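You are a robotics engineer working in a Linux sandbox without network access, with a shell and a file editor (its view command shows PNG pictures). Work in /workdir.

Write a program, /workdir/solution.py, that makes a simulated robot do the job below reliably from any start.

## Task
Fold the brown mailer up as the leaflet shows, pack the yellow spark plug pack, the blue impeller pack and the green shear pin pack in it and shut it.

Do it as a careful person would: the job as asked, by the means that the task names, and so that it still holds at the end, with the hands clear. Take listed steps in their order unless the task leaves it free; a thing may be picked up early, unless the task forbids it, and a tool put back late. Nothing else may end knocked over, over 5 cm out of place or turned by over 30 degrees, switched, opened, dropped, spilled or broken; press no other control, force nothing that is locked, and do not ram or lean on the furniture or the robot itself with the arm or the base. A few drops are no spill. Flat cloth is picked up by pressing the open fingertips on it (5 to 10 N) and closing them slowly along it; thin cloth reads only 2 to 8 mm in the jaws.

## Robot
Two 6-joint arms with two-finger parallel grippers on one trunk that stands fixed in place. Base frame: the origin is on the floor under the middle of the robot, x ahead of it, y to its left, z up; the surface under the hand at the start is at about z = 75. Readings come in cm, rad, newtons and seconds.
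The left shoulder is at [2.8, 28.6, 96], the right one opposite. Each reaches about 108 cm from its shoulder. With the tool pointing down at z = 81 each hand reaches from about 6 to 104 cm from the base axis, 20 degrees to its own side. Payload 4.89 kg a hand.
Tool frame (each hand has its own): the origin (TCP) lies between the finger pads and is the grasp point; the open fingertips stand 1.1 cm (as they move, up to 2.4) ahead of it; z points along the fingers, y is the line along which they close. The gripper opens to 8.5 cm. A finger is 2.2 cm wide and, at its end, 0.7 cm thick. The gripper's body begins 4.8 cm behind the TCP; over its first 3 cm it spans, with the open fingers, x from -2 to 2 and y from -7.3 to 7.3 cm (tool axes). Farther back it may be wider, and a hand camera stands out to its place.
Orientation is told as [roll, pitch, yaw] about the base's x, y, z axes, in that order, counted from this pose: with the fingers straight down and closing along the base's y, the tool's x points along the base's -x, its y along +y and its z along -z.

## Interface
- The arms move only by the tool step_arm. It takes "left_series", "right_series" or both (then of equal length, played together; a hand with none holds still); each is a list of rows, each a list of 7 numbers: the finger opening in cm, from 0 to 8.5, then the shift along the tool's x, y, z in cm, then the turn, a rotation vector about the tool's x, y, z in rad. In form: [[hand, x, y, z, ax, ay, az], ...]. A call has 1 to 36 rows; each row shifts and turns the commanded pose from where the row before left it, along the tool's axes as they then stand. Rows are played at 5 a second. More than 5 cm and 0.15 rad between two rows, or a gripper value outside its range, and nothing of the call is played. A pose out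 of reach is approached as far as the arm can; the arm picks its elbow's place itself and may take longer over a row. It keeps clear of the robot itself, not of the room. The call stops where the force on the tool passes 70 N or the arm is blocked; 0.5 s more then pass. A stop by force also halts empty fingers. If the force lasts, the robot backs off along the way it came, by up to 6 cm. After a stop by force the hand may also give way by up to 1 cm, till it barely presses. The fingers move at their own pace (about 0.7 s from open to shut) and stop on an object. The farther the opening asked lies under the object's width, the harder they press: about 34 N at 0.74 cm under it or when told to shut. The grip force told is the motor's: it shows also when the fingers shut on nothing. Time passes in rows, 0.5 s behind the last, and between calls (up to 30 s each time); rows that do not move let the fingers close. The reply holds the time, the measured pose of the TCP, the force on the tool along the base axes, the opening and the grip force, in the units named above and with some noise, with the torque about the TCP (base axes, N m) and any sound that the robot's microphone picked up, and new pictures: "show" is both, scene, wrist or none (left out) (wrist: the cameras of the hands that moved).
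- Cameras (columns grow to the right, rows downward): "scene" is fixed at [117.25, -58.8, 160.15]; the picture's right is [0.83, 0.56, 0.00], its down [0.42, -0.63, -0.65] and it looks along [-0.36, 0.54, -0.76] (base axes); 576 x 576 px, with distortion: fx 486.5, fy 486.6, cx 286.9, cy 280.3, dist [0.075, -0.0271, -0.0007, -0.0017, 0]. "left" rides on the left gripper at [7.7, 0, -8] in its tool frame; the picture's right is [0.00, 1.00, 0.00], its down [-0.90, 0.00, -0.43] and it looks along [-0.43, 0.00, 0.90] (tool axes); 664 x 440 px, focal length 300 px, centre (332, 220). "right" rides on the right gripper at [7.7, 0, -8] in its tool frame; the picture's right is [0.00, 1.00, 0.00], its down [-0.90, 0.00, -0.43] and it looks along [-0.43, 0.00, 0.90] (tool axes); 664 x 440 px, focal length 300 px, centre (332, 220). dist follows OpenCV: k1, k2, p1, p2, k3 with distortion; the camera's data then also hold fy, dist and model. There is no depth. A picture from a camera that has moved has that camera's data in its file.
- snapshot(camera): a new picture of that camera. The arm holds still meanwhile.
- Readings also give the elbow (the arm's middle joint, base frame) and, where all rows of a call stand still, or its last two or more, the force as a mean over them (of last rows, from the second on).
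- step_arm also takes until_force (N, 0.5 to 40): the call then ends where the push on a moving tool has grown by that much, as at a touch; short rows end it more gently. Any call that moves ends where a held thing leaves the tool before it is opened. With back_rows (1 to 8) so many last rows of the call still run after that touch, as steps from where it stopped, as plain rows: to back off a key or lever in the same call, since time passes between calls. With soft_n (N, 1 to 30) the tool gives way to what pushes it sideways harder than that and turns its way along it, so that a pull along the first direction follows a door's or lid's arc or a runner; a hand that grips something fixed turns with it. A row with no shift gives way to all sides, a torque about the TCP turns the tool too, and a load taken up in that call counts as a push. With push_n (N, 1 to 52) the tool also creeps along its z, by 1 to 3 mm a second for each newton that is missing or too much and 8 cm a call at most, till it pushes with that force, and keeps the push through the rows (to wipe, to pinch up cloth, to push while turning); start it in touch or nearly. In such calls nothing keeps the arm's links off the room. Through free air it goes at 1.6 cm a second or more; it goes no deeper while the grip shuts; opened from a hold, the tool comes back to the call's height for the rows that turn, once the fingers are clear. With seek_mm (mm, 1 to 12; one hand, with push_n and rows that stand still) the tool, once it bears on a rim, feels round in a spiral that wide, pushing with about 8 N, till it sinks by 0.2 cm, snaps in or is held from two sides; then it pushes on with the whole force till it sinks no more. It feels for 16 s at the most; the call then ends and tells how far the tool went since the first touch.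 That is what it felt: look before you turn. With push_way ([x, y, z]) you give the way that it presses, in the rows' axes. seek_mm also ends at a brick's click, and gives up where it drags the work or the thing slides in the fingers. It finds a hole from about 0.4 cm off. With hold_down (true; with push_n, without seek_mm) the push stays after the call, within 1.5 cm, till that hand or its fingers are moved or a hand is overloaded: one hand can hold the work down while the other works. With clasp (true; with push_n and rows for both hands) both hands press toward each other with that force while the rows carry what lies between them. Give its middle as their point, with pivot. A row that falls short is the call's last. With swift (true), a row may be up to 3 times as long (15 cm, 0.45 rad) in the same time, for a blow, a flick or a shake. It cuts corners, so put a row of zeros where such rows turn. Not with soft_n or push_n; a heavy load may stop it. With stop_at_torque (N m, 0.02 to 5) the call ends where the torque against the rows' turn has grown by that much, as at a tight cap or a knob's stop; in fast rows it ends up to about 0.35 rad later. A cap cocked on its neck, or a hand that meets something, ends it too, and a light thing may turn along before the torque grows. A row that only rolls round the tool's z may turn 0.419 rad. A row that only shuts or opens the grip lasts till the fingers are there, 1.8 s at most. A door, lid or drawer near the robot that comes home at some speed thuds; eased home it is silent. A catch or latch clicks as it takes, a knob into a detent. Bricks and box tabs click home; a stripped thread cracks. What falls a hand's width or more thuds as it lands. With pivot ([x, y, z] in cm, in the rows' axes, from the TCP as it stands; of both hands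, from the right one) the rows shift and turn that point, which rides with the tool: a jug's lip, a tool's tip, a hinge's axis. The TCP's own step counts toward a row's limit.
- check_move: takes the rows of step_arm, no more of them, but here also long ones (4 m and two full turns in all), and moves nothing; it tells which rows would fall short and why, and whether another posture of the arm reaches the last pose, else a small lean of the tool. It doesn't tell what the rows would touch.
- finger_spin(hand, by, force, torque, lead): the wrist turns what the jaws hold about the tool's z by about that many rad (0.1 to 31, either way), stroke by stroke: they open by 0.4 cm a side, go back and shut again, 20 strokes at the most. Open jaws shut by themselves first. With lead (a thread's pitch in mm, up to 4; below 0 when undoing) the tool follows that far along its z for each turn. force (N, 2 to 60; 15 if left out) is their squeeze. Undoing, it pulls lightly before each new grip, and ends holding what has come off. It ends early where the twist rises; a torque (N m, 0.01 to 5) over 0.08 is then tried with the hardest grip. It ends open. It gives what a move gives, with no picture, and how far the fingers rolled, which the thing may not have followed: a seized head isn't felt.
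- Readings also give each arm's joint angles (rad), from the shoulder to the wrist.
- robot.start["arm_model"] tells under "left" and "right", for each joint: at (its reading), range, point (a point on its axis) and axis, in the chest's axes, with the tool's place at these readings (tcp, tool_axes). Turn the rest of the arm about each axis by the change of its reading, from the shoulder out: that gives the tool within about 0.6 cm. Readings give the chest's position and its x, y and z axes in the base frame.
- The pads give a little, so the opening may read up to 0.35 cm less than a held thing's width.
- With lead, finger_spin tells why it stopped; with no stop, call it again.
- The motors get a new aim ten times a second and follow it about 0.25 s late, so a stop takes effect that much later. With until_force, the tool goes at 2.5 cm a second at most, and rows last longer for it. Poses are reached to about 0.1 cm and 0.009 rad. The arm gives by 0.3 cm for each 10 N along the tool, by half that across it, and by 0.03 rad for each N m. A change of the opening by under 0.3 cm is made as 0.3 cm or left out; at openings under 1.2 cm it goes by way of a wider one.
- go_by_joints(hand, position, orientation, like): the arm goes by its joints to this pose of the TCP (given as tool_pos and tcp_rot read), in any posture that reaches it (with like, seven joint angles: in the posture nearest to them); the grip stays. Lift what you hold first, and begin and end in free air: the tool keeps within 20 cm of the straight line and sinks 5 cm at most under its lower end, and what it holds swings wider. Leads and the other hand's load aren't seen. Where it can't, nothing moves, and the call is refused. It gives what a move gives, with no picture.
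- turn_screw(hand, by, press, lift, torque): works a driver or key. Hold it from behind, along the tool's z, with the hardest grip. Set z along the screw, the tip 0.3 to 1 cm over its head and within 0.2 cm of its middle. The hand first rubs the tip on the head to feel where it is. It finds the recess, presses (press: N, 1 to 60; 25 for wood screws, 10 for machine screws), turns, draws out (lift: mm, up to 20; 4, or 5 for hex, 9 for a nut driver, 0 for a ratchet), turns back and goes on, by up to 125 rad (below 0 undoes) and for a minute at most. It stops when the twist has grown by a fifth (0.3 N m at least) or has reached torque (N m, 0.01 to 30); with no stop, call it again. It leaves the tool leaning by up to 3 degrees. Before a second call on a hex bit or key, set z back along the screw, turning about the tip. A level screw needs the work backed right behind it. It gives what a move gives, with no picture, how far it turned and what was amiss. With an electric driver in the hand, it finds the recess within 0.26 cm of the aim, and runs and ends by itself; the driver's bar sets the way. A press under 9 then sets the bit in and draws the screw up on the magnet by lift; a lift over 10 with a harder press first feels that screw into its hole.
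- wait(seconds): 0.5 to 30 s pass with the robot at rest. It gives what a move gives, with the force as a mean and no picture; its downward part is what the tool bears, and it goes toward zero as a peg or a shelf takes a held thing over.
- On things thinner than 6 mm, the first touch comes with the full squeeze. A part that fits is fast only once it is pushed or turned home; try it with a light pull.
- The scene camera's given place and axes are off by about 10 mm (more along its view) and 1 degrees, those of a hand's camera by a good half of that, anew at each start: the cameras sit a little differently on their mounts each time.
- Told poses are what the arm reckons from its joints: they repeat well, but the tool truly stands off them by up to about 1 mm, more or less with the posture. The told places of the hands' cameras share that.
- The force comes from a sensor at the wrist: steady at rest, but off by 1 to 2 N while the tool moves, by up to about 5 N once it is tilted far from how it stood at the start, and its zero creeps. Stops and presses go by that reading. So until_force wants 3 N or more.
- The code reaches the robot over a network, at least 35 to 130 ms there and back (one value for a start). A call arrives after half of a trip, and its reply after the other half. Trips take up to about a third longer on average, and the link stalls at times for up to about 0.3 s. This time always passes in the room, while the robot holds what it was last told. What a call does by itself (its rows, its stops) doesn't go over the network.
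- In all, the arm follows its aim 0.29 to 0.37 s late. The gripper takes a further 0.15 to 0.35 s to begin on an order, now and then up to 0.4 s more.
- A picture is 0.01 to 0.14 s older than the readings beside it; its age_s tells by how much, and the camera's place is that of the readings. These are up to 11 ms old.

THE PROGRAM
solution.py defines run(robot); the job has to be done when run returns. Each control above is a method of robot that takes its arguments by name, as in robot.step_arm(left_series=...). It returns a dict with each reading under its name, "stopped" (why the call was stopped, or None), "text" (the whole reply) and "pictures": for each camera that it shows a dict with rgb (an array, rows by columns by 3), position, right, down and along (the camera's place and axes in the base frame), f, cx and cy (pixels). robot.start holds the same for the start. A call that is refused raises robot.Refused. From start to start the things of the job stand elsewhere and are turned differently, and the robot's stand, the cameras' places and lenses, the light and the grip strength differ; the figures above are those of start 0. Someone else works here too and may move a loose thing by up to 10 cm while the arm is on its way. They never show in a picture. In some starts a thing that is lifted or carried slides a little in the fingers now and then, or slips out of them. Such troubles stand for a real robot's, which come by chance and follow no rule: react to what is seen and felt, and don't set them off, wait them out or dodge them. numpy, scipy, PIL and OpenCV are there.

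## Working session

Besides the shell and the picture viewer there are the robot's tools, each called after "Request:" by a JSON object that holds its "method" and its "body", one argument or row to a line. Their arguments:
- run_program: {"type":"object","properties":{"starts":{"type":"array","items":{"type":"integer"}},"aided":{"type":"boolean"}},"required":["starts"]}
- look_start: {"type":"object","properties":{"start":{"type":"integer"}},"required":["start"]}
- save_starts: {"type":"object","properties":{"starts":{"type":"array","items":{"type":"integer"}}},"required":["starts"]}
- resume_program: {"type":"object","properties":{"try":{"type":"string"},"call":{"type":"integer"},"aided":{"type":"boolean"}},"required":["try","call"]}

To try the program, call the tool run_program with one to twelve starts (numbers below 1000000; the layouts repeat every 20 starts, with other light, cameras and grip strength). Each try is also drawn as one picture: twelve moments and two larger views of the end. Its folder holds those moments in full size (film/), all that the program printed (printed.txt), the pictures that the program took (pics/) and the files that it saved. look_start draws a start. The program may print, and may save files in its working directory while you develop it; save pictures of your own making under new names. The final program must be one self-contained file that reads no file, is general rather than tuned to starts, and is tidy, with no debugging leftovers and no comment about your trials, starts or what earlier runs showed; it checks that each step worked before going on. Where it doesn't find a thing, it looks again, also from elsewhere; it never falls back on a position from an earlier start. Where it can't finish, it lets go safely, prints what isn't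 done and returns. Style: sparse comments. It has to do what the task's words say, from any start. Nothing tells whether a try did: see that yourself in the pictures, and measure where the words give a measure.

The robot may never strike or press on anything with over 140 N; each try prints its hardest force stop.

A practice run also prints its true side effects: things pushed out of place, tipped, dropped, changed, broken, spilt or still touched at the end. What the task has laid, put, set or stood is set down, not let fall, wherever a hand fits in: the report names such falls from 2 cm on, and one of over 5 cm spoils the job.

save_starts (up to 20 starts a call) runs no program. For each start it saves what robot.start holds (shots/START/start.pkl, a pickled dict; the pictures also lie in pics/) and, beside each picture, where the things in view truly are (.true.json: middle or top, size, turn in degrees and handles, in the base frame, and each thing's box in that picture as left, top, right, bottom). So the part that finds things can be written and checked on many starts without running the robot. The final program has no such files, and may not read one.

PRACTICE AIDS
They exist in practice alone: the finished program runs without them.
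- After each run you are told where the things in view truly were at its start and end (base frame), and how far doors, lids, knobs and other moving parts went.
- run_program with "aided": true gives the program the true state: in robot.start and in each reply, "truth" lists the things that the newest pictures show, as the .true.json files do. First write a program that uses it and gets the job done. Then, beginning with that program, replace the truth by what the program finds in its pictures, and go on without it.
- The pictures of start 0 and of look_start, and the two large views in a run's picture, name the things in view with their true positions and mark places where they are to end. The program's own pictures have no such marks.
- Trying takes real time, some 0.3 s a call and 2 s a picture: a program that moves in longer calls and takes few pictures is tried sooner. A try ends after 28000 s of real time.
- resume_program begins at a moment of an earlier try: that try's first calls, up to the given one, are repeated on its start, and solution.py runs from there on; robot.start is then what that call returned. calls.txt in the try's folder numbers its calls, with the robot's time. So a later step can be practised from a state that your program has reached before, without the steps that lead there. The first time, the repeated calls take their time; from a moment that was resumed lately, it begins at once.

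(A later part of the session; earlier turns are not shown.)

```bash
cd /workdir && cat src/f_shut.py; cat dev/dbg.py; cat dev/res.py; cat mk.sh
```

```text
# ---------------------------------------------------------------- packing and shutting

SLOTS = {GREEN: (-3.0, -7.8), YELLOW: (3.8, 7.8), BLUE: (0.8, None)}  # u to set down at, u of the far side once pushed


class Job(Folding):
    def grasp(self, pack, state, height=0.0, gap=None):
        """The pose that takes the pack across its width, with the camera away from the lid."""
        centre = vec(state['x'], state['y'], TABLE + state['z'] + 0.6)
        way = unit((centre - self.point((0, 12, 0))) * (1, 1, 0)) - 0.8 * U
        camera = max(state['yaw'], state['yaw'] + 180, key=lambda deg: heading(deg) @ way)
        R = tool(camera, *(11 * heading(camera)[:2]))
        return centre - R[:, 2] * tip_length(pack.width) + Z * height, R, pack.width + 1.4 if gap is None else gap

    def approach(self, pack):
        """Ends just over the pack, having seen it from there; looks round where it is not as last seen."""
        lookouts = [(24, 0), (38, 8), (38, -10), (4, -3)]
        state, near = self.packs[pack], 0
        for _ in range(9):
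            if state is None:
                require(lookouts, f'the {pack.name} is not in sight')
                self.go(1, moved(self.arms.aim[1], Z * 6), self.at((*lookouts.pop(0), 22), tool(lean_v=-11)), 2)
                x, y, _ = self.arms.aim[1][0]
                state, near = self.spot(pack, [self.arms.view('right')], {'x': x, 'y': y, 'z': 0}, 36), 0
                continue
            over = self.grasp(pack, state, 5 if near else 12)
            self.go(1, moved(self.arms.aim[1], Z * max(0, over[0][2] - self.arms.aim[1][0][2])), over, 2)
            seen = self.packs[pack] = self.spot(pack, [self.arms.view('right')], state, 13)
            stays = seen and max(abs(seen['x'] - state['x']), abs(seen['y'] - state['y']),
                                 abs(wrap(seen['yaw'] - state['yaw'], 180)) / 8) < 1.5
            if stays and near:
                return seen
            state, near = seen, stays
        raise Trouble(f'the {pack.name} does not lie still')

    def is_packed(self, pack):
        state = self.packs[pack]
        if state is None:
            return False
        corners = np.array([self.local(corner) for corner in pack.posed(pack.corners, state)[0]])
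        return np.all(abs(corners - 0.3 * V) < (8.7, 5.5, 4))

    def pack(self, pack):
        self.doubts = []
        u, far_side = SLOTS[pack]
        if self.holder:
            self.release()
            self.move({k: [self.parked(k)] for k in HAND})
        state = self.approach(pack)
        place = self.local(vec(state['x'], state['y'], TABLE))
        if 10 < place[0] < 18.5 and abs(place[1]) < 12:
            self.go(1, moved(self.arms.aim[1], Z * 12), self.parked(1))
            self.grip(-1)
            self.slide(*self.point(U * (place[0] - 21))[:2], self.state['yaw'])
            self.packs[pack] = None
            raise Trouble(f'the {pack.name} lay too near the box')
        self.go(1, self.grasp(pack, state, 3.5))
        require(not self.go(1, self.grasp(pack, state), step=0.5, until_force=8), 'a finger landed on something')
        squeeze = pack.width - 0.8
        self.picked = self.grasp(pack, state, gap=squeeze)
        require(abs(self.arms.set_gap(1, squeeze) - pack.width) < 0.45, f'the {pack.name} is not in the fingers')

        R = tool(lean_v=-11)

        def at(u, v, z):
            return self.at((u, v, z), R, pack.width, squeeze)

        halt = (u, -1.5, 4) if abs(place[0]) < 10 else (20, -2, 5.5)
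        self.go(1, moved(self.picked, Z * 2), moved(self.picked, Z * 4), at(*halt), 1, carrying=True)
        require(self.arms.gap(1) > squeeze + 0.3, f'the {pack.name} slipped out')
        x, y, z = self.point(halt - Z * 0.6)
        held = {'x': x, 'y': y, 'z': z - TABLE, 'yaw': self.state['yaw'] + 90}
        seen, agree, _ = find(self.look([1, -1])[:1], pack, held, 3, 1, [held['yaw']], {'x': 1, 'y': 1, 'z': 0.5, 'yaw': 1})
        v = 0.35 - (self.axes[:2, 1] @ (seen['x'] - x, seen['y'] - y) if agree > 15 else 0)
        over = [at(18.5, v, 9), at(u + 1, v, 9), at(u, v, 8.5)] if halt[0] > 10 else []
        self.go(1, *over, 1, *[at(u, v, z) for z in (7, 5.5, 4.2, 3.2) if z < 4 or over], carrying=True)
        self.go(1, at(u, v, 0.5), step=0.3, until_force=4, carrying=True)
        require(self.tips(1)[2] < 2.4, f'the {pack.name} does not go down')
        self.picked = None
        self.arms.set_gap(1, pack.width + 0.7)
        if far_side:
            k = np.sign(far_side)
            start, end = u - k * (pack.width / 2 + 1.5), far_side - k * (pack.width + 0.7)
            self.go(1, moved(self.arms.aim[1], Z * 3), 1, self.at((start, 0.35, 4.2), R), 3, self.at((start, 0.35, 1), R), 1,
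                    self.at((end, 0.35, 1), R), 2, self.at((end - k * 0.6, 0.35, 1), R), step=1.5)
        self.go(1, moved(self.arms.aim[1], Z * 8), self.at((0, -1, 14), R, 6))
        views = self.look([1])
        for other in list(SLOTS)[:list(SLOTS).index(pack) + 1]:
            self.packs[other] = self.spot(other, views, self.state, 12)
        self.go(1, self.at((20, -3, 14), R, 6))
        require(self.is_packed(pack), f'the {pack.name} does not lie in the mailer')

    def make_ready(self):
        """Brings the box farther out, where the hands can lean over it toward the robot."""
        self.doubts = []
        self.go(1, self.parked(1))
        self.grip(-1)
        self.slide(*self.room([(-13, 13, -8, 9), (-20, 20, 9, 22)], 62, 16, -106))
        self.release()
        self.move({k: [self.parked(k)] for k in HAND})
        self.look([1, -1])

    def on_lid(self, lid, bend=None):
        """Origin and axes of the lid, or of the tuck flap at that bend: z runs along the panel, v out of its back."""
        back = rot(U, np.clip(self.state['back wall'], 87, 90) - 90)
        origin, turn = vec(0, 6.15, 0.15) + back @ Z * 6.29, back @ rot(U, lid)
        return (origin, turn) if bend is None else (origin + turn @ Z * 11.98, turn @ rot(U, bend))

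    def wings(self):
        """Both hands bend the wings and bring the lid over till the wings are inside the side walls."""
        names = {k: HAND[k] + ' lid wing' for k in HAND}
        self.doubts = [angles('lid', 0, 60), *[angles(name, 0, 90, 15) for name in names.values()]]
        self.move({k: [self.at((18 * k, -4, 22), outward(k), 4)] for k in HAND})
        self.look([1, -1], self.doubts)

        def at(k, lid, wing, gap, back=0):
            origin, turn = self.on_lid(lid)
            bent = rot(Z, -k * wing)
            return self.at(origin + turn @ (vec(9.2 * k, 0, 7.7 + back) + bent @ U * k * 3), turn @ bent @ outward(k), 0, gap)

        def both(*keys):
            self.move({k: [key if isinstance(key, int) else at(k, *key) for key in keys] for k in HAND})

        lid, bent = self.state['lid'], np.mean([self.state[name] for name in names.values()])
        both((lid, bent, 4, 9), 1, (lid, bent, 4), 1)
        both((lid, bent, 0))
        require(all(0.15 < self.arms.gap(k) < 0.7 for k in HAND), 'a wing is not in the fingers')
        upright = min(lid, 10)
        both((upright, bent, 0), *[(upright, wing, 0) for wing in np.linspace(bent, 96, 13)[1:]], 2,
             *[(deg, 96, 0) for deg in np.linspace(upright, 58, 10)[1:]], (58, 90, 0))
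        self.arms.wait(5)
        both((50, 90, 0))
        both((50, 90, 2))
        both((50, 90, 2, 5), 1)
        self.move({k: [moved(self.arms.aim[k], self.axes @ U * 8 * k), self.at((22 * k, -4, 20), outward(k), 2)] for k in HAND})
        self.state.update({'lid': 42, **dict.fromkeys(names.values(), 88)})
        self.look([1, -1], self.doubts)
        require(self.state['lid'] > 27 and min(self.state[name] for name in names.values()) > 75, 'the wings are not inside')

    def back(self, point, normal):
        """Sets the right fingertips behind that point, so that the light box cannot give way."""
        R = tool(0, 45, 25)
        stop = self.touching(R, point, normal)
        self.go(1, self.at((20, 12, 16), R), moved(stop, self.axes @ vec(2, 2.5, 2)), stop)

    def tuck_flap(self):
        """The left hand takes the flap from the side and bends it, while the right one backs the lid."""
        self.doubts = [angles('lid', 12, 72), angles('tuck flap', 0, 90, 10)]
        lid, bent = self.state['lid'], self.state['tuck flap']

        def at(lid, bend, u, gap):
            origin, turn = self.on_lid(lid, bend)
            return self.at(origin + turn @ vec(-u, 0, 3.2), turn @ np.column_stack([Z, -V, U]), 0, gap)

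        origin, turn = self.on_lid(47)
        self.back(origin + turn @ Z * 2, turn @ V)
        self.go(-1, at(lid, bent, 18, 3.5), at(lid, bent, 11, 3.5), at(lid, bent, 6.3, 3.5), 1)
        require(0.15 < self.arms.set_gap(-1, 0) < 0.7, 'the tuck flap is not in the fingers')
        self.go(-1, *[at(*key, 6.3, 0) for key in np.linspace((lid, bent), (47, 95), 13)[1:]], 15,
                *[at(47, bend, 6.3, 0) for bend in (87, 78, 69, 60)])
        self.arms.set_gap(-1, 2.5)
        self.move({-1: [at(47, 60, 16, 2.5), self.at((-22, -4, 20), outward(-1), 6)],
                   1: [self.arms.drawn_back(1, 14), self.at((24, -4, 20), outward(1))]})
        self.state.update({'lid': 42, 'tuck flap': 54})
        self.look([1, -1], self.doubts)
        require(self.state['tuck flap'] > 30, 'the tuck flap is not bent')

    def shut(self):
        """One hand, astride the lid's front crease, guides the flap in and presses; the other backs the box."""
        def inside(lid):
            return 180 - lid - np.degrees(np.arcsin(12 * (1 - np.sin(np.radians(lid))) / 5.6))

        def astride(lid, bend, back=0, wider=0):
            (a, A), (b, B) = self.on_lid(lid), self.on_lid(lid, bend)
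            a, b = a + A @ vec(0, 0.15, 9), b + B @ vec(0, 0.15, 3.8)
            across = unit(b - a)
            R = np.column_stack([-U, -across, np.cross(U, across)])
            return self.at((a + b) / 2 - R[:, 2] * back, R, min(np.linalg.norm(b - a) + wider, 8.5))

        def pressing(lid, lean):
            origin, turn = self.on_lid(lid)
            R = tool(180, lean_v=-lean)
            return self.at(origin + turn @ vec(0, 0.15, 9) - R[:, 1] * 2.6, R, 5.2)

        self.doubts = [[{'lid': lid, 'tuck flap': bend} for lid in range(24, 91, 6) for bend in (50, 68)]
                       + [{'lid': lid, 'tuck flap': inside(lid)} for lid in range(66, 91, 3)],
                       *[angles(HAND[k] + ' lid wing', 45, 90, 15) for k in HAND]]
        lid, bend = self.state['lid'], self.state['tuck flap']
        self.back(vec(0, 6.3, 4.3), V)
        if bend < inside(max(lid, 62)) - 8:
            self.go(-1, astride(lid, bend, 7, 1.5), astride(lid, bend, 1.5, 1.5), astride(lid, bend, 0, 0.6), 1,
                    *[astride(*key) for key in np.linspace((lid, bend), (max(lid, 54), 118), 9)[1:]], 3)
            self.go(-1, *[astride(deg, 118) for deg in (57, 60, 63, 66, 69)], 2, pressing(70, 32), 2, pressing(72, 15))
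        else:
            self.go(-1, moved(pressing(lid, 5), Z * 6), pressing(lid, 5))
        self.go(-1, *[pressing(deg, 5) for deg in (76, 80, 84, 87, 90, 92) if deg > lid], 10)
        self.lift_off(-1)
        self.lift_off(1)
        self.move({k: [self.at((24 * k, -6, 14), tool(lean_u=30 * k))] for k in HAND})
        self.arms.wait(4)
        self.state.update({'lid': 90, 'tuck flap': 90})
        self.look([1, -1], self.doubts)
        require(self.state['lid'] > 84 and self.state['tuck flap'] > 80, 'the lid does not stay shut')

    def steps(self):
        return [('raising the front wall', self.front_wall), ('raising the back wall', self.back_wall),
                *[(f'folding the {HAND[k]} ears in', partial(self.ears, k)) for k in (1, -1)],
                *[(f'rolling the {HAND[k]} side wall', partial(self.side_wall, k)) for k in (-1, 1)],
                *[(f'packing the {pack.name}', partial(self.pack, pack)) for pack in SLOTS],
                ('setting the box ready', self.make_ready),
                ('bending the wings', self.wings), ('bending the tuck flap', self.tuck_flap),
                ('shutting the lid', self.shut)]

    def attempt(self, name, step):
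        for tries in range(4):
            try:
                if tries:
                    self.withdraw()
                    self.look([1, -1], self.doubts)
                step()
                return True
            except (Trouble, self.robot.Refused) as trouble:
                print(f'{name}: {trouble}')
        return False


def run(robot):
    job = Job(robot)
    steps = job.steps()
    try:
        job.survey()
        while steps and job.attempt(*steps[0]):
            del steps[0]
        if steps:
            job.withdraw()
    except (Trouble, robot.Refused) as trouble:
        print(trouble)
    print('not done: ' + ', '.join(name for name, _ in steps) if steps else 'the mailer is packed and shut')


# ---- development only
import inspect, pickle, base64, time as _time
np.set_printoptions(precision=2, suppress=True, linewidth=220)
RESUME = None; LAST = None; TRIES = 2; FIX = True
LOG = []; FITS = []; LOOKS = []
_fit = fit
def fit(*a, **k):
    r = _fit(*a, **k); FITS.append((int(r[1]), round(float(r[2]), 2))); return r
def say(*a, loud=False):
    LOG.append(' '.join(map(str, a)))
    if loud: print(*a)
def short(n):
    return n.replace('left ', 'L').replace('right ', 'R').replace(' wall', '').replace('lid wing', 'wing').replace('tuck ', '').replace(' ear', 'E').replace('wall ', '')
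class Spy:
    def __init__(s, robot, n=0):
        s.r, s.n, s.Refused, s.start, s.seen, s.truth, s.job, s.t = robot, n, robot.Refused, robot.start, {}, {}, None, 0
        s.take(robot.start); s.shown = {}
    def take(s, r):
        t = r.get('truth') or []; t = t['things'] if isinstance(t, dict) else t
        s.seen = {x['name'].replace('brown mailer ', ''): x for x in t}; s.truth.update(s.seen); s.t = r.get('time', s.t)
    def true(s, T=None):
        T = T or s.seen; A = []; P = []; Y = []
        for n, (q, d) in {'brown mailer': ((0, 0), 0), 'back wall': ((0, 6.15), 0), 'front wall': ((0, -6.15), 180), 'left outer wall': ((-10.33, 0), -90), 'right outer wall': ((10.33, 0), 90)}.items():
            t = T.get(n)
            if t is None: continue
            A.append(q); P.append((t.get('pivot') or t['centre'])[:2])
            if 'axis' in t: Y.append(heading(np.degrees(np.arctan2(t['axis'][1], t['axis'][0])) + d))
        st = {h: T[h]['now'] for h in Mailer.HINGES if h in T}
        if Y:
            y = np.mean(Y, 0); yaw = np.degrees(np.arctan2(y[1], y[0])); c = np.mean(np.array(P) - np.array(A) @ rot(Z, yaw)[:2, :2].T, 0)
            st.update(x=c[0], y=c[1], yaw=yaw)
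        return st
    def __getattr__(s, name):
        def call(**k):
            w = '>'.join(f.function for f in inspect.stack(0)[::-1] if f.function not in ('run', 'attempt', 'go', 'move', 'call', '<module>', '<listcomp>', 'view', 'both') and f.filename == __file__)
            s.n += 1
            try: r = getattr(s.r, name)(**k)
            except s.Refused as e:
                say(s.n, w, 'REFUSED', e, loud=True); raise
            if name == 'check_move':
                say(s.n, w, 'check', r['text'][:300]); return r
            s.take(r)
            if name == 'snapshot':
                s.views.append(dict(s.seen)); return r
            old, s.job.arms.reply = s.job.arms.reply, r; out = []
            for h in HAND:
                F = s.job.force(h)
                if HAND[h] + '_series' in k or np.linalg.norm(F) > 4: out.append(f"{HAND[h][0].upper()}{s.job.tips(h)}F{np.round(F).astype(int)}g{s.job.arms.gap(h):.2f}".replace('  ', ' '))
            s.job.arms.reply = old; st = s.true(); ch = {h: v for h, v in st.items() if abs(v - s.shown.get(h, 0)) > (0.12 if h in 'xy' else 0.7 if h == 'yaw' else 1.4)}; s.shown.update(ch)
            ex = [l[:200] for l in r['text'].split('\n') if not l.startswith(('time', 'left_', 'right_', 'chest', 'stopped', 'stops so', 'left joints', 'right joints'))]
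            say(s.n, f'{s.t:.0f}s', w, *out, '|', *[f'{short(h)}={v:.1f}' if h in ('x', 'y', 'yaw') else f'{short(h)}={v:.0f}' for h, v in ch.items()], (r["stopped"] or "")[:190], *ex)
            return r
        return call
    views = []
class Debug(Job):
    def look(self, hands, doubts=()):
        prior = dict(self.state); del FITS[:]; spy = self.robot; del spy.views[:]; failed = None; views = []; view = self.arms.view
        self.arms.view = lambda c: views.append(view(c)) or views[-1]
        try: super().look(hands, doubts)
        except Trouble as t: failed = t
        del self.arms.view
        T = {}; [T.update(v) for v in spy.views]; st = spy.true(T) if T else {}
        err = {h: self.state[h] - v for h, v in st.items()}
        e = {short(h): round(float(v), 2 if h in 'xy' else 1) for h, v in err.items() if h in ('x', 'y', 'yaw') or abs(v) > 4}
        bad = failed or any(abs(v) > (0.5 if h in 'xy' else 2.5 if h == 'yaw' else 12 if any(h in o[0] for o in doubts) else 999) for h, v in err.items())
        say('   look', spy.n, 'BAD' if bad else '', failed or '', FITS, e, loud=bool(bad))
        LOOKS.append(dict(n=spy.n, hands=hands, doubts=doubts, prior=prior, true=st, got=dict(self.state), mounts={c: m.copy() for c, m in self.arms.mounts.items()}))
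        if bad and FIX and 'x' in st: self.state.update(st)
        elif failed: raise failed
        return views
    def spot(self, pack, views, near, reach):
        del FITS[:]; r = super().spot(pack, views, near, reach); t = self.robot.seen.get(pack.name) or self.robot.truth.get(pack.name)
        say('   spot', self.robot.n, pack.name[:5], FITS, r and t and vec(r['x'] - t['centre'][0], r['y'] - t['centre'][1], r['z'] + TABLE - t['foot_top_z'][0], wrap(r['yaw'] - t['yaw'], 180)),
            t and ('true', self.local(np.array(t['centre'])), wrap(t['yaw'] - self.state['yaw'], 180).__round__(), t['tilt']))
        return r
    def belief(self):
        return dict(state=self.state, doubts=self.doubts, packs={p.name: v for p, v in self.packs.items()}, free=self.free, place=self.place, holder=self.holder, mounts=self.arms.mounts, aim=self.arms.aim, n=self.robot.n)
def run(robot):
    b = RESUME and robot.start["time"] > 0 and pickle.loads(base64.b64decode(RESUME)); spy = Spy(robot, b['n'] if b else 0); job = spy.job = Debug(spy); steps = job.steps(); B = {}
    try:
        if b:
            job.state, job.doubts, job.free, job.place, job.holder, job.arms.mounts, job.arms.aim = (b[k] for k in ('state', 'doubts', 'free', 'place', 'holder', 'mounts', 'aim'))
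            job.packs = {p: b['packs'][p.name] for p in SLOTS}; first = b['step']
        else:
            job.survey(); first = 0; st = spy.true(spy.truth)
            say('survey', FITS[-3:], vec(*[job.state[k] - st.get(k, 0) for k in ('x', 'y', 'yaw')]), job.arms.mounts['left'], job.arms.mounts['right'], loud=True)
        steps = STEPS(job) if 'STEPS' in globals() else steps
        for i, (name, step) in list(enumerate(steps))[first:LAST]:
            B[i] = pickle.loads(pickle.dumps({**job.belief(), 'step': i})); say('==', i, name, 'after call', spy.n, f't={spy.t:.0f}', loud=True)
            for tries in range(TRIES):
                try:
                    if tries: job.withdraw(); job.look([1, -1], job.doubts)
                    step(); break
                except (Trouble, robot.Refused) as t: say('TROUBLE', t, loud=True)
            else: break
        else: B[i + 1] = {**job.belief(), 'step': i + 1}
        say('end', {short(h): round(v, 1) for h, v in spy.true(spy.truth).items()}, loud=True)
    except Exception:
        import traceback; say(traceback.format_exc(), loud=True)
    finally:
        open('log.txt', 'w').write('\n'.join(LOG) + '\n'); pickle.dump((B, LOOKS), open('belief.pkl', 'wb'))
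import sys,pickle,base64,glob
d=glob.glob(f'/workdir/runs/{sys.argv[1]}*')[0]; b=pickle.load(open(d+'/belief.pkl','rb'))[0][int(sys.argv[2])]
open('/workdir/dev/opt.py','w').write(f"RESUME = {base64.b64encode(pickle.dumps(b))!r}\n"+''.join(a+'\n' for a in sys.argv[3:])); print(d,'call',b['n'])
#!/bin/sh
# mk.sh [dev pieces...] : builds solution.py
cd /workdir && cat src/*.py "$@" > solution.py && python3 -m py_compile solution.py && rm -rf __pycache__
```

```bash
cd /workdir && cat src/b_see.py
```

```text
# ---------------------------------------------------------------- the die-cut blank

def die():
    """Panels as (name, parent, point on the crease, direction away from the crease, convex outline)."""
    def mirrored(half):
        return half + [(-u, v) for u, v in half[::-1]]

    panels = [('base', None, None, None, mirrored([(10.33, -6.15), (10.33, 6.15)])),
              ('front wall', 'base', (0, -6.15), -V, mirrored([(10.0, -6.15), (10.0, -12.42)])),
              ('back wall', 'base', (0, 6.15), V, mirrored([(10.0, 6.15), (10.0, 12.44)])),
              ('lid', 'back wall', (0, 12.44), V, mirrored([(9.2, 12.44), (9.2, 24.42)])),
              ('tuck flap', 'lid', (0, 24.42), V,
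               mirrored([(8.7, 24.42), (8.7, 27.9), (8.45, 28.95), (7.75, 29.72), (6.7, 30.02)]))]
    ear = [(10.0, 6.35), (15.55, 6.35), (15.55, 10.6), (13.1, 11.97), (10.0, 12.2)]
    wing = [(9.2, 12.62), (11.7, 13.8), (13.7, 16.3), (14.5, 17.9), (14.5, 21.85), (9.2, 23.65)]
    for k, side in HAND.items():
        for name, parent, crease, outline in [
                ('front ear', 'front wall', 10.0, [(u, -v) for u, v in ear]),
                ('back ear', 'back wall', 10.0, ear),
                ('lid wing', 'lid', 9.2, wing),
                ('outer wall', 'base', 10.33, [(10.33, -6.25), (16.63, -6.25), (16.63, 6.25), (10.33, 6.25)]),
                ('wall top', side + ' outer wall', 16.63, [(16.63, -5.8), (17.3, -5.8), (17.3, 5.8), (16.63, 5.8)]),
                ('inner wall', side + ' wall top', 17.3, [(17.3, -5.78), (23.3, -5.5), (23.3, 5.5), (17.3, 5.78)])]:
            panels.append((f'{side} {name}', parent, (k * crease, 0), k * U, [(k * u, v) for u, v in outline]))
    return panels


class Shape:
    """Convex prisms; each has corners, points on its top, and samples along its edges with the edges' directions."""

    def __init__(self, prisms, spacing, coarse):
        self.corners, self.inner, self.samples, self.tangents = [], [], [], []
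        for outline, low, high in prisms:
            faces = [np.array([(u, v, z) for u, v in outline], float) for z in (low, high)]
            edges = [(a, b) for face in faces for a, b in zip(face, np.roll(face, 1, 0))]
            if high - low > 1:
                edges += list(zip(*faces))
            points, ways = [], []
            for a, b in edges:
                n = max(1, int(np.linalg.norm(b - a) / spacing))
                points += [a + (b - a) * (i + 0.5) / n for i in range(n)]
                ways += [unit(b - a)] * n
            us, vs = (np.linspace(a, b, 2 * int((b - a) / coarse) + 3)[1::2]
                      for a, b in zip(np.min(outline, 0), np.max(outline, 0)))
            self.inner.append(np.array([(u, v, high) for u in us for v in vs
                                        if cv2.pointPolygonTest(np.float32(outline), (u, v), False) > 0]))
            self.corners.append(np.vstack(faces))
            self.samples.append(np.array(points))
            self.tangents.append(np.array(ways))

    def posed(self, parts, state):
        return [points @ R.T + origin for points, (R, origin) in zip(parts, self.frames(state))]


class Mailer(Shape):
    PANELS = die()
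    HINGES = [panel[0] for panel in PANELS[1:]]

    def __init__(self):
        super().__init__([(panel[4], -CARD / 2, CARD / 2) for panel in self.PANELS], 0.6, 3.5)

    def frames(self, state):
        frames = {}
        for name, parent, crease, out, _ in self.PANELS:
            if parent is None:
                frames[name] = (rot(Z, state['yaw']) @ rot(-V, state['roll']),
                                vec(state['x'], state['y'], TABLE + CARD / 2 + state['z']))
            else:
                R, origin = frames[parent]
                turn, point = rot((out[1], -out[0], 0), state[name]), vec(*crease, 0)
                frames[name] = R @ turn, origin + R @ (point - turn @ point)
        return list(frames.values())

    @staticmethod
    def contrast(view):
        return view.red - view.blue - 0.12, view.card, view.table, view.card - np.float32(2) * view.table


class Pack(Shape):
    def __init__(self, name, length, width, height, colour):
        self.name, self.length, self.width, self.height, self.colour = name, length, width, height, colour
        outline = [(a * length / 2, b * width / 2) for a, b in ((1, 1), (-1, 1), (-1, -1), (1, -1))]
        super().__init__([(outline, 0, height)], 0.4, 0.9)

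    @staticmethod
    def frames(state):
        return [(rot(Z, state['yaw']), vec(state['x'], state['y'], TABLE + state['z']))]

    def contrast(self, view):
        coloured = morph(self.colour(view.red, view.blue) & (view.light > 22), cv2.MORPH_OPEN, 2)
        body = morph(coloured, cv2.MORPH_CLOSE, 11)
        band = view.light < 0.62 * cv2.morphologyEx(view.light, cv2.MORPH_CLOSE, np.ones((13, 13), np.uint8))
        ground = morph((view.card | view.table) & ~band, cv2.MORPH_OPEN, 3) & ~body
        tone = cv2.GaussianBlur(0.5 - ground.astype(np.float32), (0, 0), 1.0)
        return tone, morph(body, cv2.MORPH_DILATE, 25) & ~ground, ground, body - np.float32(1) * ground


MAILER = Mailer()
GREEN = Pack('green shear pin pack', 7.0, 4.2, 2.0, lambda red, blue: (red < -0.3) & (blue < -0.15))
YELLOW = Pack('yellow spark plug pack', 9.0, 2.6, 2.4, lambda red, blue: (red > 0) & (blue < -0.65 - 1.5 * red))
BLUE = Pack('blue impeller pack', 5.6, 5.4, 2.6, lambda red, blue: (red < -0.35) & (blue > 0.3))


# ---------------------------------------------------------------- pictures

HALO = 0.6  # pixels by which blur widens a bright outline


def morph(mask, operation, size):
    return cv2.morphologyEx(mask.view(np.uint8), operation, np.ones((size, size), np.uint8)) > 0


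def sample(image, pixels, smooth=False):
    if image.dtype == bool:
        image = image.view(np.uint8)
    pixels = pixels.astype(np.float32).reshape(len(pixels), -1, 2)
    return cv2.remap(image, pixels, None, cv2.INTER_LINEAR if smooth else cv2.INTER_NEAREST)


class View:
    """A picture, its colours balanced on the table top and sorted into card and table.

    mount corrects the camera's told place and axes; a state may add to it under the keys (camera, 0..5).
    """

    def __init__(self, camera, picture, mount):
        self.camera, self.lens, self.mount, self.contrasts = camera, picture, mount, {}
        self.axes = np.array([picture['right'], picture['down'], picture['along']], float)
        self.position = np.array(picture['position'], float)
        rgb = cv2.GaussianBlur(picture['rgb'].astype(np.float32), (0, 0), 0.7) + 3
        self.size = rgb.shape[:2]
        red, blue = np.log(rgb[..., 0] / rgb[..., 1]), np.log(rgb[..., 2] / rgb[..., 1])
        top = (abs(red + 0.25) < 0.16) & (abs(blue - 0.05) < 0.14) & (rgb[..., 1] > 70)
        if top.mean() > 0.02:
            rgb *= np.exp([-0.22 - np.median(red[top]), 0, 0.06 - np.median(blue[top])]).astype(np.float32)
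        self.red, self.blue = np.log(rgb[..., 0] / rgb[..., 1]), np.log(rgb[..., 2] / rgb[..., 1])
        self.light = rgb[..., 1]
        self.table = (abs(self.red + 0.24) < 0.17) & (abs(self.blue - 0.07) < 0.15) & (self.light > 25)
        self.card = ((self.red > 0.1) & (self.red < 0.75) & (self.blue < -0.15) & (self.blue > -0.5 - 1.2 * self.red)
                     & (rgb[..., 0] - rgb[..., 2] > 16))

    def contrast(self, shape):
        """Images of: a tone that is positive on the shape, its inside, its background, and the likeness to it."""
        if shape not in self.contrasts:
            self.contrasts[shape] = shape.contrast(self)
        return self.contrasts[shape]

    def project(self, points, state):
        mount, lens = self.mount + [state.get((self.camera, i), 0.0) for i in range(6)], self.lens
        p = (points - self.position) @ (Rotation.from_rotvec(np.radians(mount[3:])).as_matrix() @ self.axes).T
        p += mount[:3]
        depth = np.maximum(p[..., 2], 1.0)
        x, y = p[..., 0] / depth, p[..., 1] / depth
        if lens.get('dist') is not None:
            k1, k2, p1, p2, k3 = lens['dist']
            r2 = np.minimum(x * x + y * y, 1.0)
            radial = 1 + r2 * (k1 + r2 * (k2 + r2 * k3))
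            x, y = (x * radial + 2 * p1 * x * y + p2 * (r2 + 2 * x * x),
                    y * radial + p1 * (r2 + 2 * y * y) + 2 * p2 * x * y)
        return np.stack([lens['cx'] + lens['f'] * x, lens['cy'] + lens.get('fy', lens['f']) * y], -1) - 0.5

    def silhouette(self, shape, state, scale=1):
        mask = np.zeros((self.size[0] * scale, self.size[1] * scale), np.uint8)
        for corners in shape.posed(shape.corners, state):
            pixels = np.clip((self.project(corners, state) + 0.5) * scale - 0.5, -4000, 4000)
            cv2.fillConvexPoly(mask, cv2.convexHull(np.round(pixels * 16).astype(np.int32)), 1, shift=4)
        return mask


def outline_offsets(view, shape, state, reach):
    """The samples on the shape's silhouette, their outward normals, and how far out the seen outline lies."""
    points = np.vstack(shape.posed(shape.samples, state))
    pixels = view.project(points, state)
    ahead = [p + 0.1 * t for p, t in zip(shape.samples, shape.tangents)]
    along = view.project(np.vstack(shape.posed(ahead, state)), state) - pixels
    normals = along[:, ::-1] * (1, -1) / (np.linalg.norm(along, axis=1, keepdims=True) + 1e-9)
    mask = view.silhouette(shape, state, 3)
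    probes = pixels[:, None] + normals[:, None] * vec(-4, -2, -0.7, 0.7, 2, 4)[:, None]
    covered = sample(mask, (probes + 0.5) * 3 - 0.5) > 0
    flip = covered[:, 3]
    normals[flip], covered[flip] = -normals[flip], covered[flip, ::-1]
    framed = np.all((pixels > 4) & (pixels < np.array(view.size[::-1]) - 5), 1)
    index = np.flatnonzero(framed & covered[:, 1] & covered[:, 2] & ~covered[:, 3:].any(1)
                           & ((points - view.position) @ view.axes[2] > 5))
    if not len(index):
        return index, normals[index], np.zeros(0), np.zeros(0, bool)
    steps = np.arange(-reach - 3, reach + 5.0)
    probes = pixels[index, None] + normals[index, None] * steps[:, None]
    tone, inner, outer, _ = view.contrast(shape)
    tone, inner, outer = sample(tone, probes, True), sample(inner, probes) > 0, sample(outer, probes) > 0
    a, b = tone[:, 3:-4], tone[:, 4:-3]
    crossing = (a > 0) & (b <= 0) & (inner[:, 1:-6] | inner[:, :-7]) & (outer[:, 6:-1] | outer[:, 7:])
    offsets = np.where(crossing, steps[3:-4] + a / np.maximum(a - b, 1e-6) - HALO, np.inf)
    offsets = offsets[np.arange(len(index)), abs(offsets).argmin(1)]
    # where the outside is seen just inside the outline, or the outline is found, the sample tells something
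    telling = np.isfinite(offsets) | outer[:, reach]
    return index, normals[index], offsets, telling


def fit(views, shape, state, spread, reaches=(24, 16, 10, 6, 4, 3, 3)):
    """Moves the entries of state that spread names till the shape's outline lies on the pictures.

    Returns the new state, and the count and share of outline samples that agree with it.
    """
    names, state = list(spread), dict(state)
    prior, sigma = np.array([state.get(n, 0.0) for n in names]), np.array([spread[n] for n in names], float)
    values = prior.copy()
    for reach in reaches:
        state.update(zip(names, values))
        H, g, agree, told = np.diag(sigma ** -2), (prior - values) / sigma ** 2, 0, 0
        points = np.vstack(shape.posed(shape.samples, state))
        trials = [{**state, n: state[n] + 0.02} for n in names]
        moved = [points if isinstance(n, tuple) else np.vstack(shape.posed(shape.samples, t))
                 for n, t in zip(names, trials)]
        for view in views:
            index, normals, offsets, telling = outline_offsets(view, shape, state, reach)
            agree, told = agree + np.sum(abs(offsets) < 2), told + telling.sum()
            found = np.isfinite(offsets)
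            if found.sum() < 3:
                continue
            index, normals, offsets = index[found], normals[found], offsets[found]
            here = view.project(points[index], state)
            J = np.stack([np.sum((view.project(p[index], t) - here) * normals, 1) / 0.02
                          for p, t in zip(moved, trials)], 1)
            noise = max(1.0, reach / 3)
            weights = 1 / (1 + (offsets / noise) ** 2) / noise ** 2 / max(1.0, len(index) / 50)
            H += J.T @ (J * weights[:, None])
            g += J.T @ (weights * offsets)
        values = values + np.linalg.solve(H, g)
    state.update(zip(names, values))
    return state, agree, agree / max(told, 1)


def search(views, shape, state, reach, step, yaws):
    """For each yaw the place within reach that lays the shape best on its colour; the best of them first."""
    local = np.vstack(shape.posed(shape.inner, {**state, 'x': 0, 'y': 0, 'yaw': 0}))
    shifts = np.arange(-reach, reach + step / 2, step)
    places = np.array([(state['x'] + a, state['y'] + b, 0) for a in shifts for b in shifts])
    found = []
    for yaw in yaws:
        points = places[:, None] + local @ rot(Z, yaw).T
        scores = sum(sample(view.contrast(shape)[3], view.project(points, state)).mean(1) for view in views)
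        x, y, _ = places[scores >= scores.max() - 0.02].mean(0) if reach < 6 else places[scores.argmax()]
        found.append((scores.max(), {**state, 'x': x, 'y': y, 'yaw': yaw}))
    return [state for _, state in sorted(found, key=lambda entry: -entry[0])]


def find(views, shape, state, reach, step, yaws, spread):
    """Searches coarsely, then finely, and fits; returns the best result of fit."""
    results = []
    for rough in search(views, shape, state, reach, step, yaws)[:4]:
        close = search(views, shape, rough, 1.5 * step, step / 4, rough['yaw'] + np.arange(-6, 7, 3))[0]
        results.append(fit(views, shape, close, spread))
    return max(results, key=lambda result: result[1] * result[2])


def choose(views, state, options):
    """The mailer's state with that option whose silhouette covers most card and least table.

    What the pictures cannot tell apart is settled by the nearness to the given state.
    """
    def score(option):
        trial = {**state, **option}
        covered = sum(int(np.sum(view.card[mask])) - int(np.sum(view.table[mask]))
                      for view in views for mask in [view.silhouette(MAILER, trial) > 0])
        return covered - 2 * sum(abs(value - state[name]) for name, value in option.items())

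    return {**state, **max(options, key=score)}
```

```bash
cd /workdir && cat dev/mock.py dev/mk_all.sh dev/lg.sh; ls runs | tail -8; nproc
```

```text
"""Offline stand-in: kinematics with joint limits, painted pictures of the belief."""
import sys, pickle, json, traceback, inspect
src=''.join(open(f'src/{n}').read() for n in sorted(__import__('os').listdir('src')))
exec(compile(src,'all.py','exec')); open('/tmp/all.py','w').write(src)
np.set_printoptions(precision=2, suppress=True, linewidth=200)
exec('def true_pose'+open('dev/vt.py').read().split('def true_pose')[1].split('def mounts')[0])
M=MAILER
def flat(x,y,yaw): return dict(x=x,y=y,yaw=yaw,z=0,roll=0,**{h:0.0 for h in M.HINGES})
class Kin:
    def __init__(s,m):
        i=[0,1,3,4,5,6]; s.at=np.array(m['at'])[i]; s.rng=np.array(m['range'])[i]; s.P=np.array(m['point'])[i]+(0,0,96); s.A=np.array(m['axis'])[i]
        s.p=np.array(m['tcp'])+(0,0,96); s.R=np.array(m['tool_axes']).T; s.q=s.at.copy()
    def fk(s,q):
        R=np.eye(3); t=np.zeros(3); P=[];A=[]
        for p,a,d in zip(s.P,s.A,q-s.at):
            P.append(R@p+t); A.append(R@a); T=cv2.Rodrigues(unit(a)*d)[0]; t=t+R@(p-T@p); R=R@T
        return R@s.p+t,R@s.R,np.array(P),np.array(A)
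    def ik(s,p,R):
        for _ in range(12):
            a,B,P,A=s.fk(s.q); e=np.r_[(p-a)/30,Rotation.from_matrix(R@B.T).as_rotvec()]
            if abs(e).max()<1e-4: break
            J=np.vstack([np.cross(A,a-P).T/30,A.T]); s.q=np.clip(s.q+np.clip(np.linalg.solve(J.T@J+1e-4*np.eye(6),J.T@e),-.3,.3),s.rng[:,0],s.rng[:,1])
        return np.linalg.norm(e[:3])*30,np.min(np.minimum(s.q-s.rng[:,0],s.rng[:,1]-s.q)),np.linalg.svd(J if _ else np.eye(6))[1][-1]
def where():
    return '>'.join(f.function+':'+str(f.lineno) for f in inspect.stack(0)[::-1] if f.filename=='all.py' and f.function not in('run','attempt','go','move'))
class Mock:
    class Refused(Exception): pass
    def __init__(s,n,verbose=False):
        s.start,th=start(n); s.true=true_pose(th); s.kin={h:Kin(s.start['arm_model'][h]) for h in HAND.values()}; s.t=0; s.verbose=verbose
        s.pose={h:[np.array(s.start[h+'_tool_pos']),Rotation.from_euler('xyz',s.start[h+'_tcp_rot']).as_matrix()@np.diag([-1.,1,-1]),8.5] for h in s.kin}
        s.packs={p:dict(x=t['centre'][0],y=t['centre'][1],z=BOARD,yaw=t['yaw']) for p in SLOTS for t in th if t['name']==p.name}
        b=[t for t in th if 'board' in t['name'] or 'tray' in t['name']]; s.board=Pack('b',15,26,.9,None); s.bs=dict(x=b[0]['centre'][0],y=b[0]['centre'][1],z=0,yaw=b[0]['yaw']) if b else dict(x=84,y=14,z=0,yaw=90)
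        s.prised=False; s.held=None; s.log=[]; s.calls=0; s.shots=0; s.warned=set()
    def reply(s,text=''):
        r={'stopped':None,'text':text,'time':s.t}; w=where()
        for h,(p,R,g) in s.pose.items():
            tip=p+R[:,2]*tip_length(g); F=np.zeros(3)
            if 'press' in w and tip[2]-1.1*abs(R[2,0])<75.35: F[2]=30*(75.35-tip[2]+1.1*abs(R[2,0]))
            if 'prise' in w: F=s.job.axes@V*-24*max(0,s.job.local(tip)[1]+13.52)*(abs(s.job.local(tip)[1]+13)<2); s.prised=True
            if g<0.1 and any(k in w for k in('clasp','wings','tuck_flap','square_back')): g=0.32
            if g<0.1 and ('lock' in w and 'square' not in w): g=0.93
            if g<0.1 and s.job.holder and HAND[s.job.holder]==h: g=0.32
            if h=='right':
                if s.held and g>s.held.width:
                    s.packs[s.held].update(z=CARD); s.held=None
                for pk,st in s.packs.items():
                    if not s.held and 1<g<pk.width and np.linalg.norm(tip-vec(st['x'],st['y'],TABLE+st['z']+.6))<1: s.held=pk
                if s.held:
                    g=s.held.width-0.1; s.packs[s.held]=dict(x=tip[0],y=tip[1],z=tip[2]-TABLE-.6,yaw=np.degrees(np.arctan2(R[1,0],R[0,0])))
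            r.update({h+'_tool_pos':p,h+'_tcp_rot':Rotation.from_matrix(R@np.diag([-1.,1,-1])).as_euler('xyz'),h+'_contact_force':F,h+'_finger_gap':g})
        if 'lock' in w: r['text']+='heard: click'
        return r
    def step_arm(s,**k):
        s.calls+=1; s.last='0.3' if 'lock' in where() and len(list(k.values())[0])<8 and s.job.arms.gap(1)+s.job.arms.gap(-1)>0.9 else ''
        n=0; w=where(); paths={}
        for h in s.kin:
            rs=k.get(h+'_series')
            if rs is None: continue
            json.dumps(rs); n=len(rs); assert 1<=n<=36; paths[h]=[]
            for r in rs:
                assert np.linalg.norm(r[1:4])<=5 and np.linalg.norm(r[4:])<=0.15 and 0<=r[0]<=8.5,r
                p,R,_=s.pose[h]; s.pose[h]=[p+R@r[1:4],R@Rotation.from_rotvec(r[4:]).as_matrix(),r[0]]; paths[h].append(s.pose[h])
                q0=s.kin[h].q.copy(); e,m,sv=s.kin[h].ik(*s.pose[h][:2]); dq=abs(s.kin[h].q-q0).max()
                if (e>0.05 or m<0.04 or dq>0.42) and (w.split(':')[0],h) not in s.warned:
                    s.warned.add((w.split(':')[0],h)); print(f'   !! {w} {h} err {e:.2f} margin {m:.2f} dq {dq:.2f} q {s.kin[h].q} p {s.pose[h][0]}')
        s.t+=0.2*n+0.7; s.log.append((w,paths,dict(s.job.state),{h:(list(s.pose[h]),s.kin[h].q.copy()) for h in s.kin}))
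        if s.verbose: print(f'{s.calls} t={s.t:.0f} {w} n={n}',*[f'{h[0]} {s.kin[h].q}' for h in paths])
        return s.reply()
    def check_move(s,**k):
        import copy
        for h in s.kin:
            kin=copy.deepcopy(s.kin[h]); a=s.pose[h]
            for r in k.get(h+'_series') or []:
                b=(a[0]+a[1]@r[1:4],a[1]@Rotation.from_rotvec(r[4:]).as_matrix(),0)
                for c in trace(a,[b],4,.14):
                    e,m,_=kin.ik(*c[:2])
                    if e>.05 or m<.2: return {'text':h+' hand would fall short'}
                a=b
        return {'text':'fine'}
    def wait(s,seconds): s.t+=seconds+0.2; return s.reply()
    def snapshot(s,camera):
        s.shots+=1
        if camera=='scene': return {'pictures':{camera:s.start['pictures']['scene']}}
        p,R,_=s.pose[camera]; w=where()
        pic=dict(position=p+R@(7.7,0,-8),right=R@(0,1,0),down=R@unit((-.9,0,-.43)),along=R@unit((-.43,0,.9)),f=300,cx=332,cy=220,rgb=np.zeros((440,664,3),np.uint8))
        pic['rgb'][:]=(125,160,170); v=View(camera,pic,np.zeros(6)); st=dict(s.true if 'survey' in w else s.job.state)
        if s.prised and st['front wall']<9: st['front wall']=16
        if 'tilt' in w:
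            f=[f for f in inspect.stack(0) if f.function=='tilt'][0].frame.f_locals; st.update(f['options'][-1])
        if s.job.free is not None and 'survey' not in w: s.job.arms.mounts[camera][:]=0
        pic['rgb'][v.silhouette(s.board,s.bs)>0]=(205,170,120)
        pic['rgb'][v.silhouette(MAILER,st)>0]=(200,160,115)
        for pk,c in ((GREEN,(50,150,70)),(YELLOW,(230,190,30)),(BLUE,(50,100,190))):
            if (vec(s.packs[pk]['x'],s.packs[pk]['y'],TABLE)-v.position)@v.axes[2]>5: pic['rgb'][v.silhouette(pk,s.packs[pk])>0]=c
        return {'pictures':{camera:pic}}
def play(n,verbose=False):
    r=Mock(n,verbose); job=r.job=Job(r); job.survey(); print(n,'start',np.array([job.state[k] for k in('x','y','yaw')]))
    for name,step in job.steps():
        if 'pack' in name: r.packs.update({p:dict(st,x=job.point((u,.35,0))[0],y=job.point((u,.35,0))[1]) for p,u in ((GREEN,-5.7),(YELLOW,6.5)) for st in [r.packs[p]] if st['z']==CARD})
        try: step()
        except Trouble as t: print('   TROUBLE',name,t,[f'{f.name}:{f.lineno}' for f in traceback.extract_tb(t.__traceback__)][1:])
        if verbose or len(sys.argv)==2 or name.endswith(('ready','back wall')): print(f'{name} t={r.t:.0f} calls={r.calls} shots={r.shots}',np.array([job.state[k] for k in('x','y','yaw')]))
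    job.withdraw()
    pickle.dump(r.log,open(f'/tmp/mock{n}.pkl','wb'))
    return r
if __name__=='__main__':
    for n in sys.argv[1:]:
        if n!='-v': play(int(n),'-v' in sys.argv)
cd /workdir; (python3 dev/mock.py 1 2 3 4 5 6 7 8 9 10 > /tmp/m1.txt 2>&1 &  python3 dev/mock.py 11 12 13 14 15 16 17 18 19 > /tmp/m2.txt 2>&1; wait); cat /tmp/m1.txt /tmp/m2.txt | sed -E 's/ t=[0-9]+ calls=[0-9]+ shots=[0-9]+//; s/raising the back wall/fold/; s/setting the box ready/shut/' | tr '\n' ' ' | sed -E 's/ ([0-9]+ start|!!|TROUBLE)/\n\1/g; s/\.[0-9]+//g' | cut -c1-170
#!/bin/sh
# lg.sh run first last
sed -n "$2,$3p" /workdir/runs/$1*/log.txt | grep -v 'look>look' | sed -E 's/\[ +/[/g; s/ +/ /g; s/\. / /g; s/ \]/]/g; s/front_wall|back_wall>|side_wall/~/; s/g0.00//g; s/F\[-?[01] -?[01] -?[01]\]//g' | cut -c1-${4:-230}
047_start3
048_start3
049_start3
050_start3
051_start3
052_start19
052_start4
052_start7
2
```

```bash
cd /workdir && grep -n "lock\|TROUBLE\|REFUSED\|==" runs/052_start19/log.txt | cut -c1-60 | tail -25; n=$(grep -n "== 4" runs/052_start19/log.txt | cut -d: -f1); dev/lg.sh 052_start19 $n 999 260
```

```text
8:== 0 raising the front wall after call 9 t=12
54:== 1 raising the back wall after call 55 t=94
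89:== 2 folding the right ears in after call 90 t=173
108:== 3 folding the left ears in after call 108 t=220
128:== 4 rolling the left side wall after call 127 t=269
142:142 296s side_wall>lock L[-9.99 -0.08 2.16]F[-1 0 0]g2.3
143:143 298s side_wall>lock L[-9.98 1.42 2.21]F[ 1 -2 1]g2.0
144:144 301s side_wall>lock L[-10.32  1.53  2.04]F[ 4 -2 1]g
145:145 303s side_wall>lock L[-10.31  1.51  1.99]F[-2 -3 31]
146:146 304s side_wall>lock L[-10.29  1.52  1.97]F[-1 -6 41]
147:147 306s side_wall>lock L[-10.3  1.53  1.78]F[-1 -6 48]g
148:148 308s side_wall>lock R[ 4.32 -6.34 2.9 ]F[ 1 -2 3]g0.
149:TROUBLE stopped in row 4 (left hand): the force on the t
152:TROUBLE the left hand does not reach
== 4 rolling the left side wall after call 127 t=269
128 271s ~>slide R[4.53 -6.04 2.89]g0.30 | 
129 274s ~ L[-16.01 -2.08 18] | x=47.1 
 look 131 [(124, 0.94)] {'x': 0.11, 'y': -0.07, 'yaw': 0.8}
132 277s ~ L[-26.05 -0.05 12.02]F[2 0 0] | back=79 
133 279s ~>tilt R[5.12 -6.24 5.21]g0.30 | front=85 Router=5 Rtop=2 y=23.8 
135 281s ~ L[-21.58 -0.03 1.87] | 
136 283s ~>lower R[4.51 -6.32 2.88]F[2 0 1]g0.30 | front=90 Router=1 Louter=14 Ltop=7 Linner=7 
137 286s ~ L[-11.39 -0.09 10.31] | Louter=82 Ltop=6 Linner=5 y=23.9 
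 look 139 [(90, 0.98), (90, 0.98), (90, 0.98)] {'x': 0.1, 'y': -0.19, 'yaw': 0.1}
140 290s ~ L[-7.76 -0.04 4.88]F[0 1 2]g7.62 | LfrontE=90 LbackE=97 Louter=90 Ltop=69 Linner=17 
141 294s ~ L[-9.09 -0.1 2.1]F[-2 0 1]g4.03 | back=81 LbackE=93 Ltop=61 Linner=90 
142 296s ~>lock L[-9.99 -0.08 2.16]g2.33 | Ltop=59 Linner=109 
143 298s ~>lock L[-9.98 1.42 2.21]F[1 -2 1]g2.00 | LbackE=90 Linner=112 stopped in row 6 (left hand): the held thing left the tool; the commanded pose is now the measured one
144 301s ~>lock L[-10.32 1.53 2.04]F[4 -2 1]g0.93 | back=82 Linner=120 
145 303s ~>lock L[-10.31 1.51 1.99]F[-2 -3 31]g0.93 | 
146 304s ~>lock L[-10.29 1.52 1.97]F[-1 -6 41]g0.93 | Ltop=62 Linner=118 
147 306s ~>lock L[-10.3 1.53 1.78]F[-1 -6 48]g0.93 | Ltop=64 Linner=115 
148 308s ~>lock R[4.32 -6.34 2.9]F[1 -2 3]g0.33 L[-10.37 1.23 1.47]g0.93 | Ltop=74 Linner=106 stopped in row 4 (left hand): the force on the tool passed its limit at 70 N (the readings are from after the stop); the commanded pose is now the measured one
TROUBLE stopped in row 4 (left hand): the force on the tool passed its limit at 70 N (the readings are from after the stop); the commanded pose is now the measured one
149 310s withdraw>relax L[-10.32 1.31 1.54]F[1 0 2]g2.92 | 
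150 311s withdraw L[-10.21 -0.63 4.01]F[1 -2 -2]g2.92 | Ltop=71 Linner=108 left hand out of reach, approached as far as the arm can: row 3 (row 3: the arm would meet the robot's body; short by 0.8 cm and 0.0 rad)
TROUBLE the left hand does not reach
end {'front': 89.7, 'back': 83.4, 'lid': 0.8, 'flap': 0.0, 'RfrontE': 87.2, 'RbackE': 86.1, 'Rwing': 0.0, 'Router': 0.6, 'Rtop': 1.2, 'Rinner': 1.3, 'LfrontE': 89.6, 'LbackE': 89.6, 'Lwing': 0.9, 'Louter': 89.9, 'Ltop': 70.7, 'Linner': 108.3, 'x': np.float64(4
```

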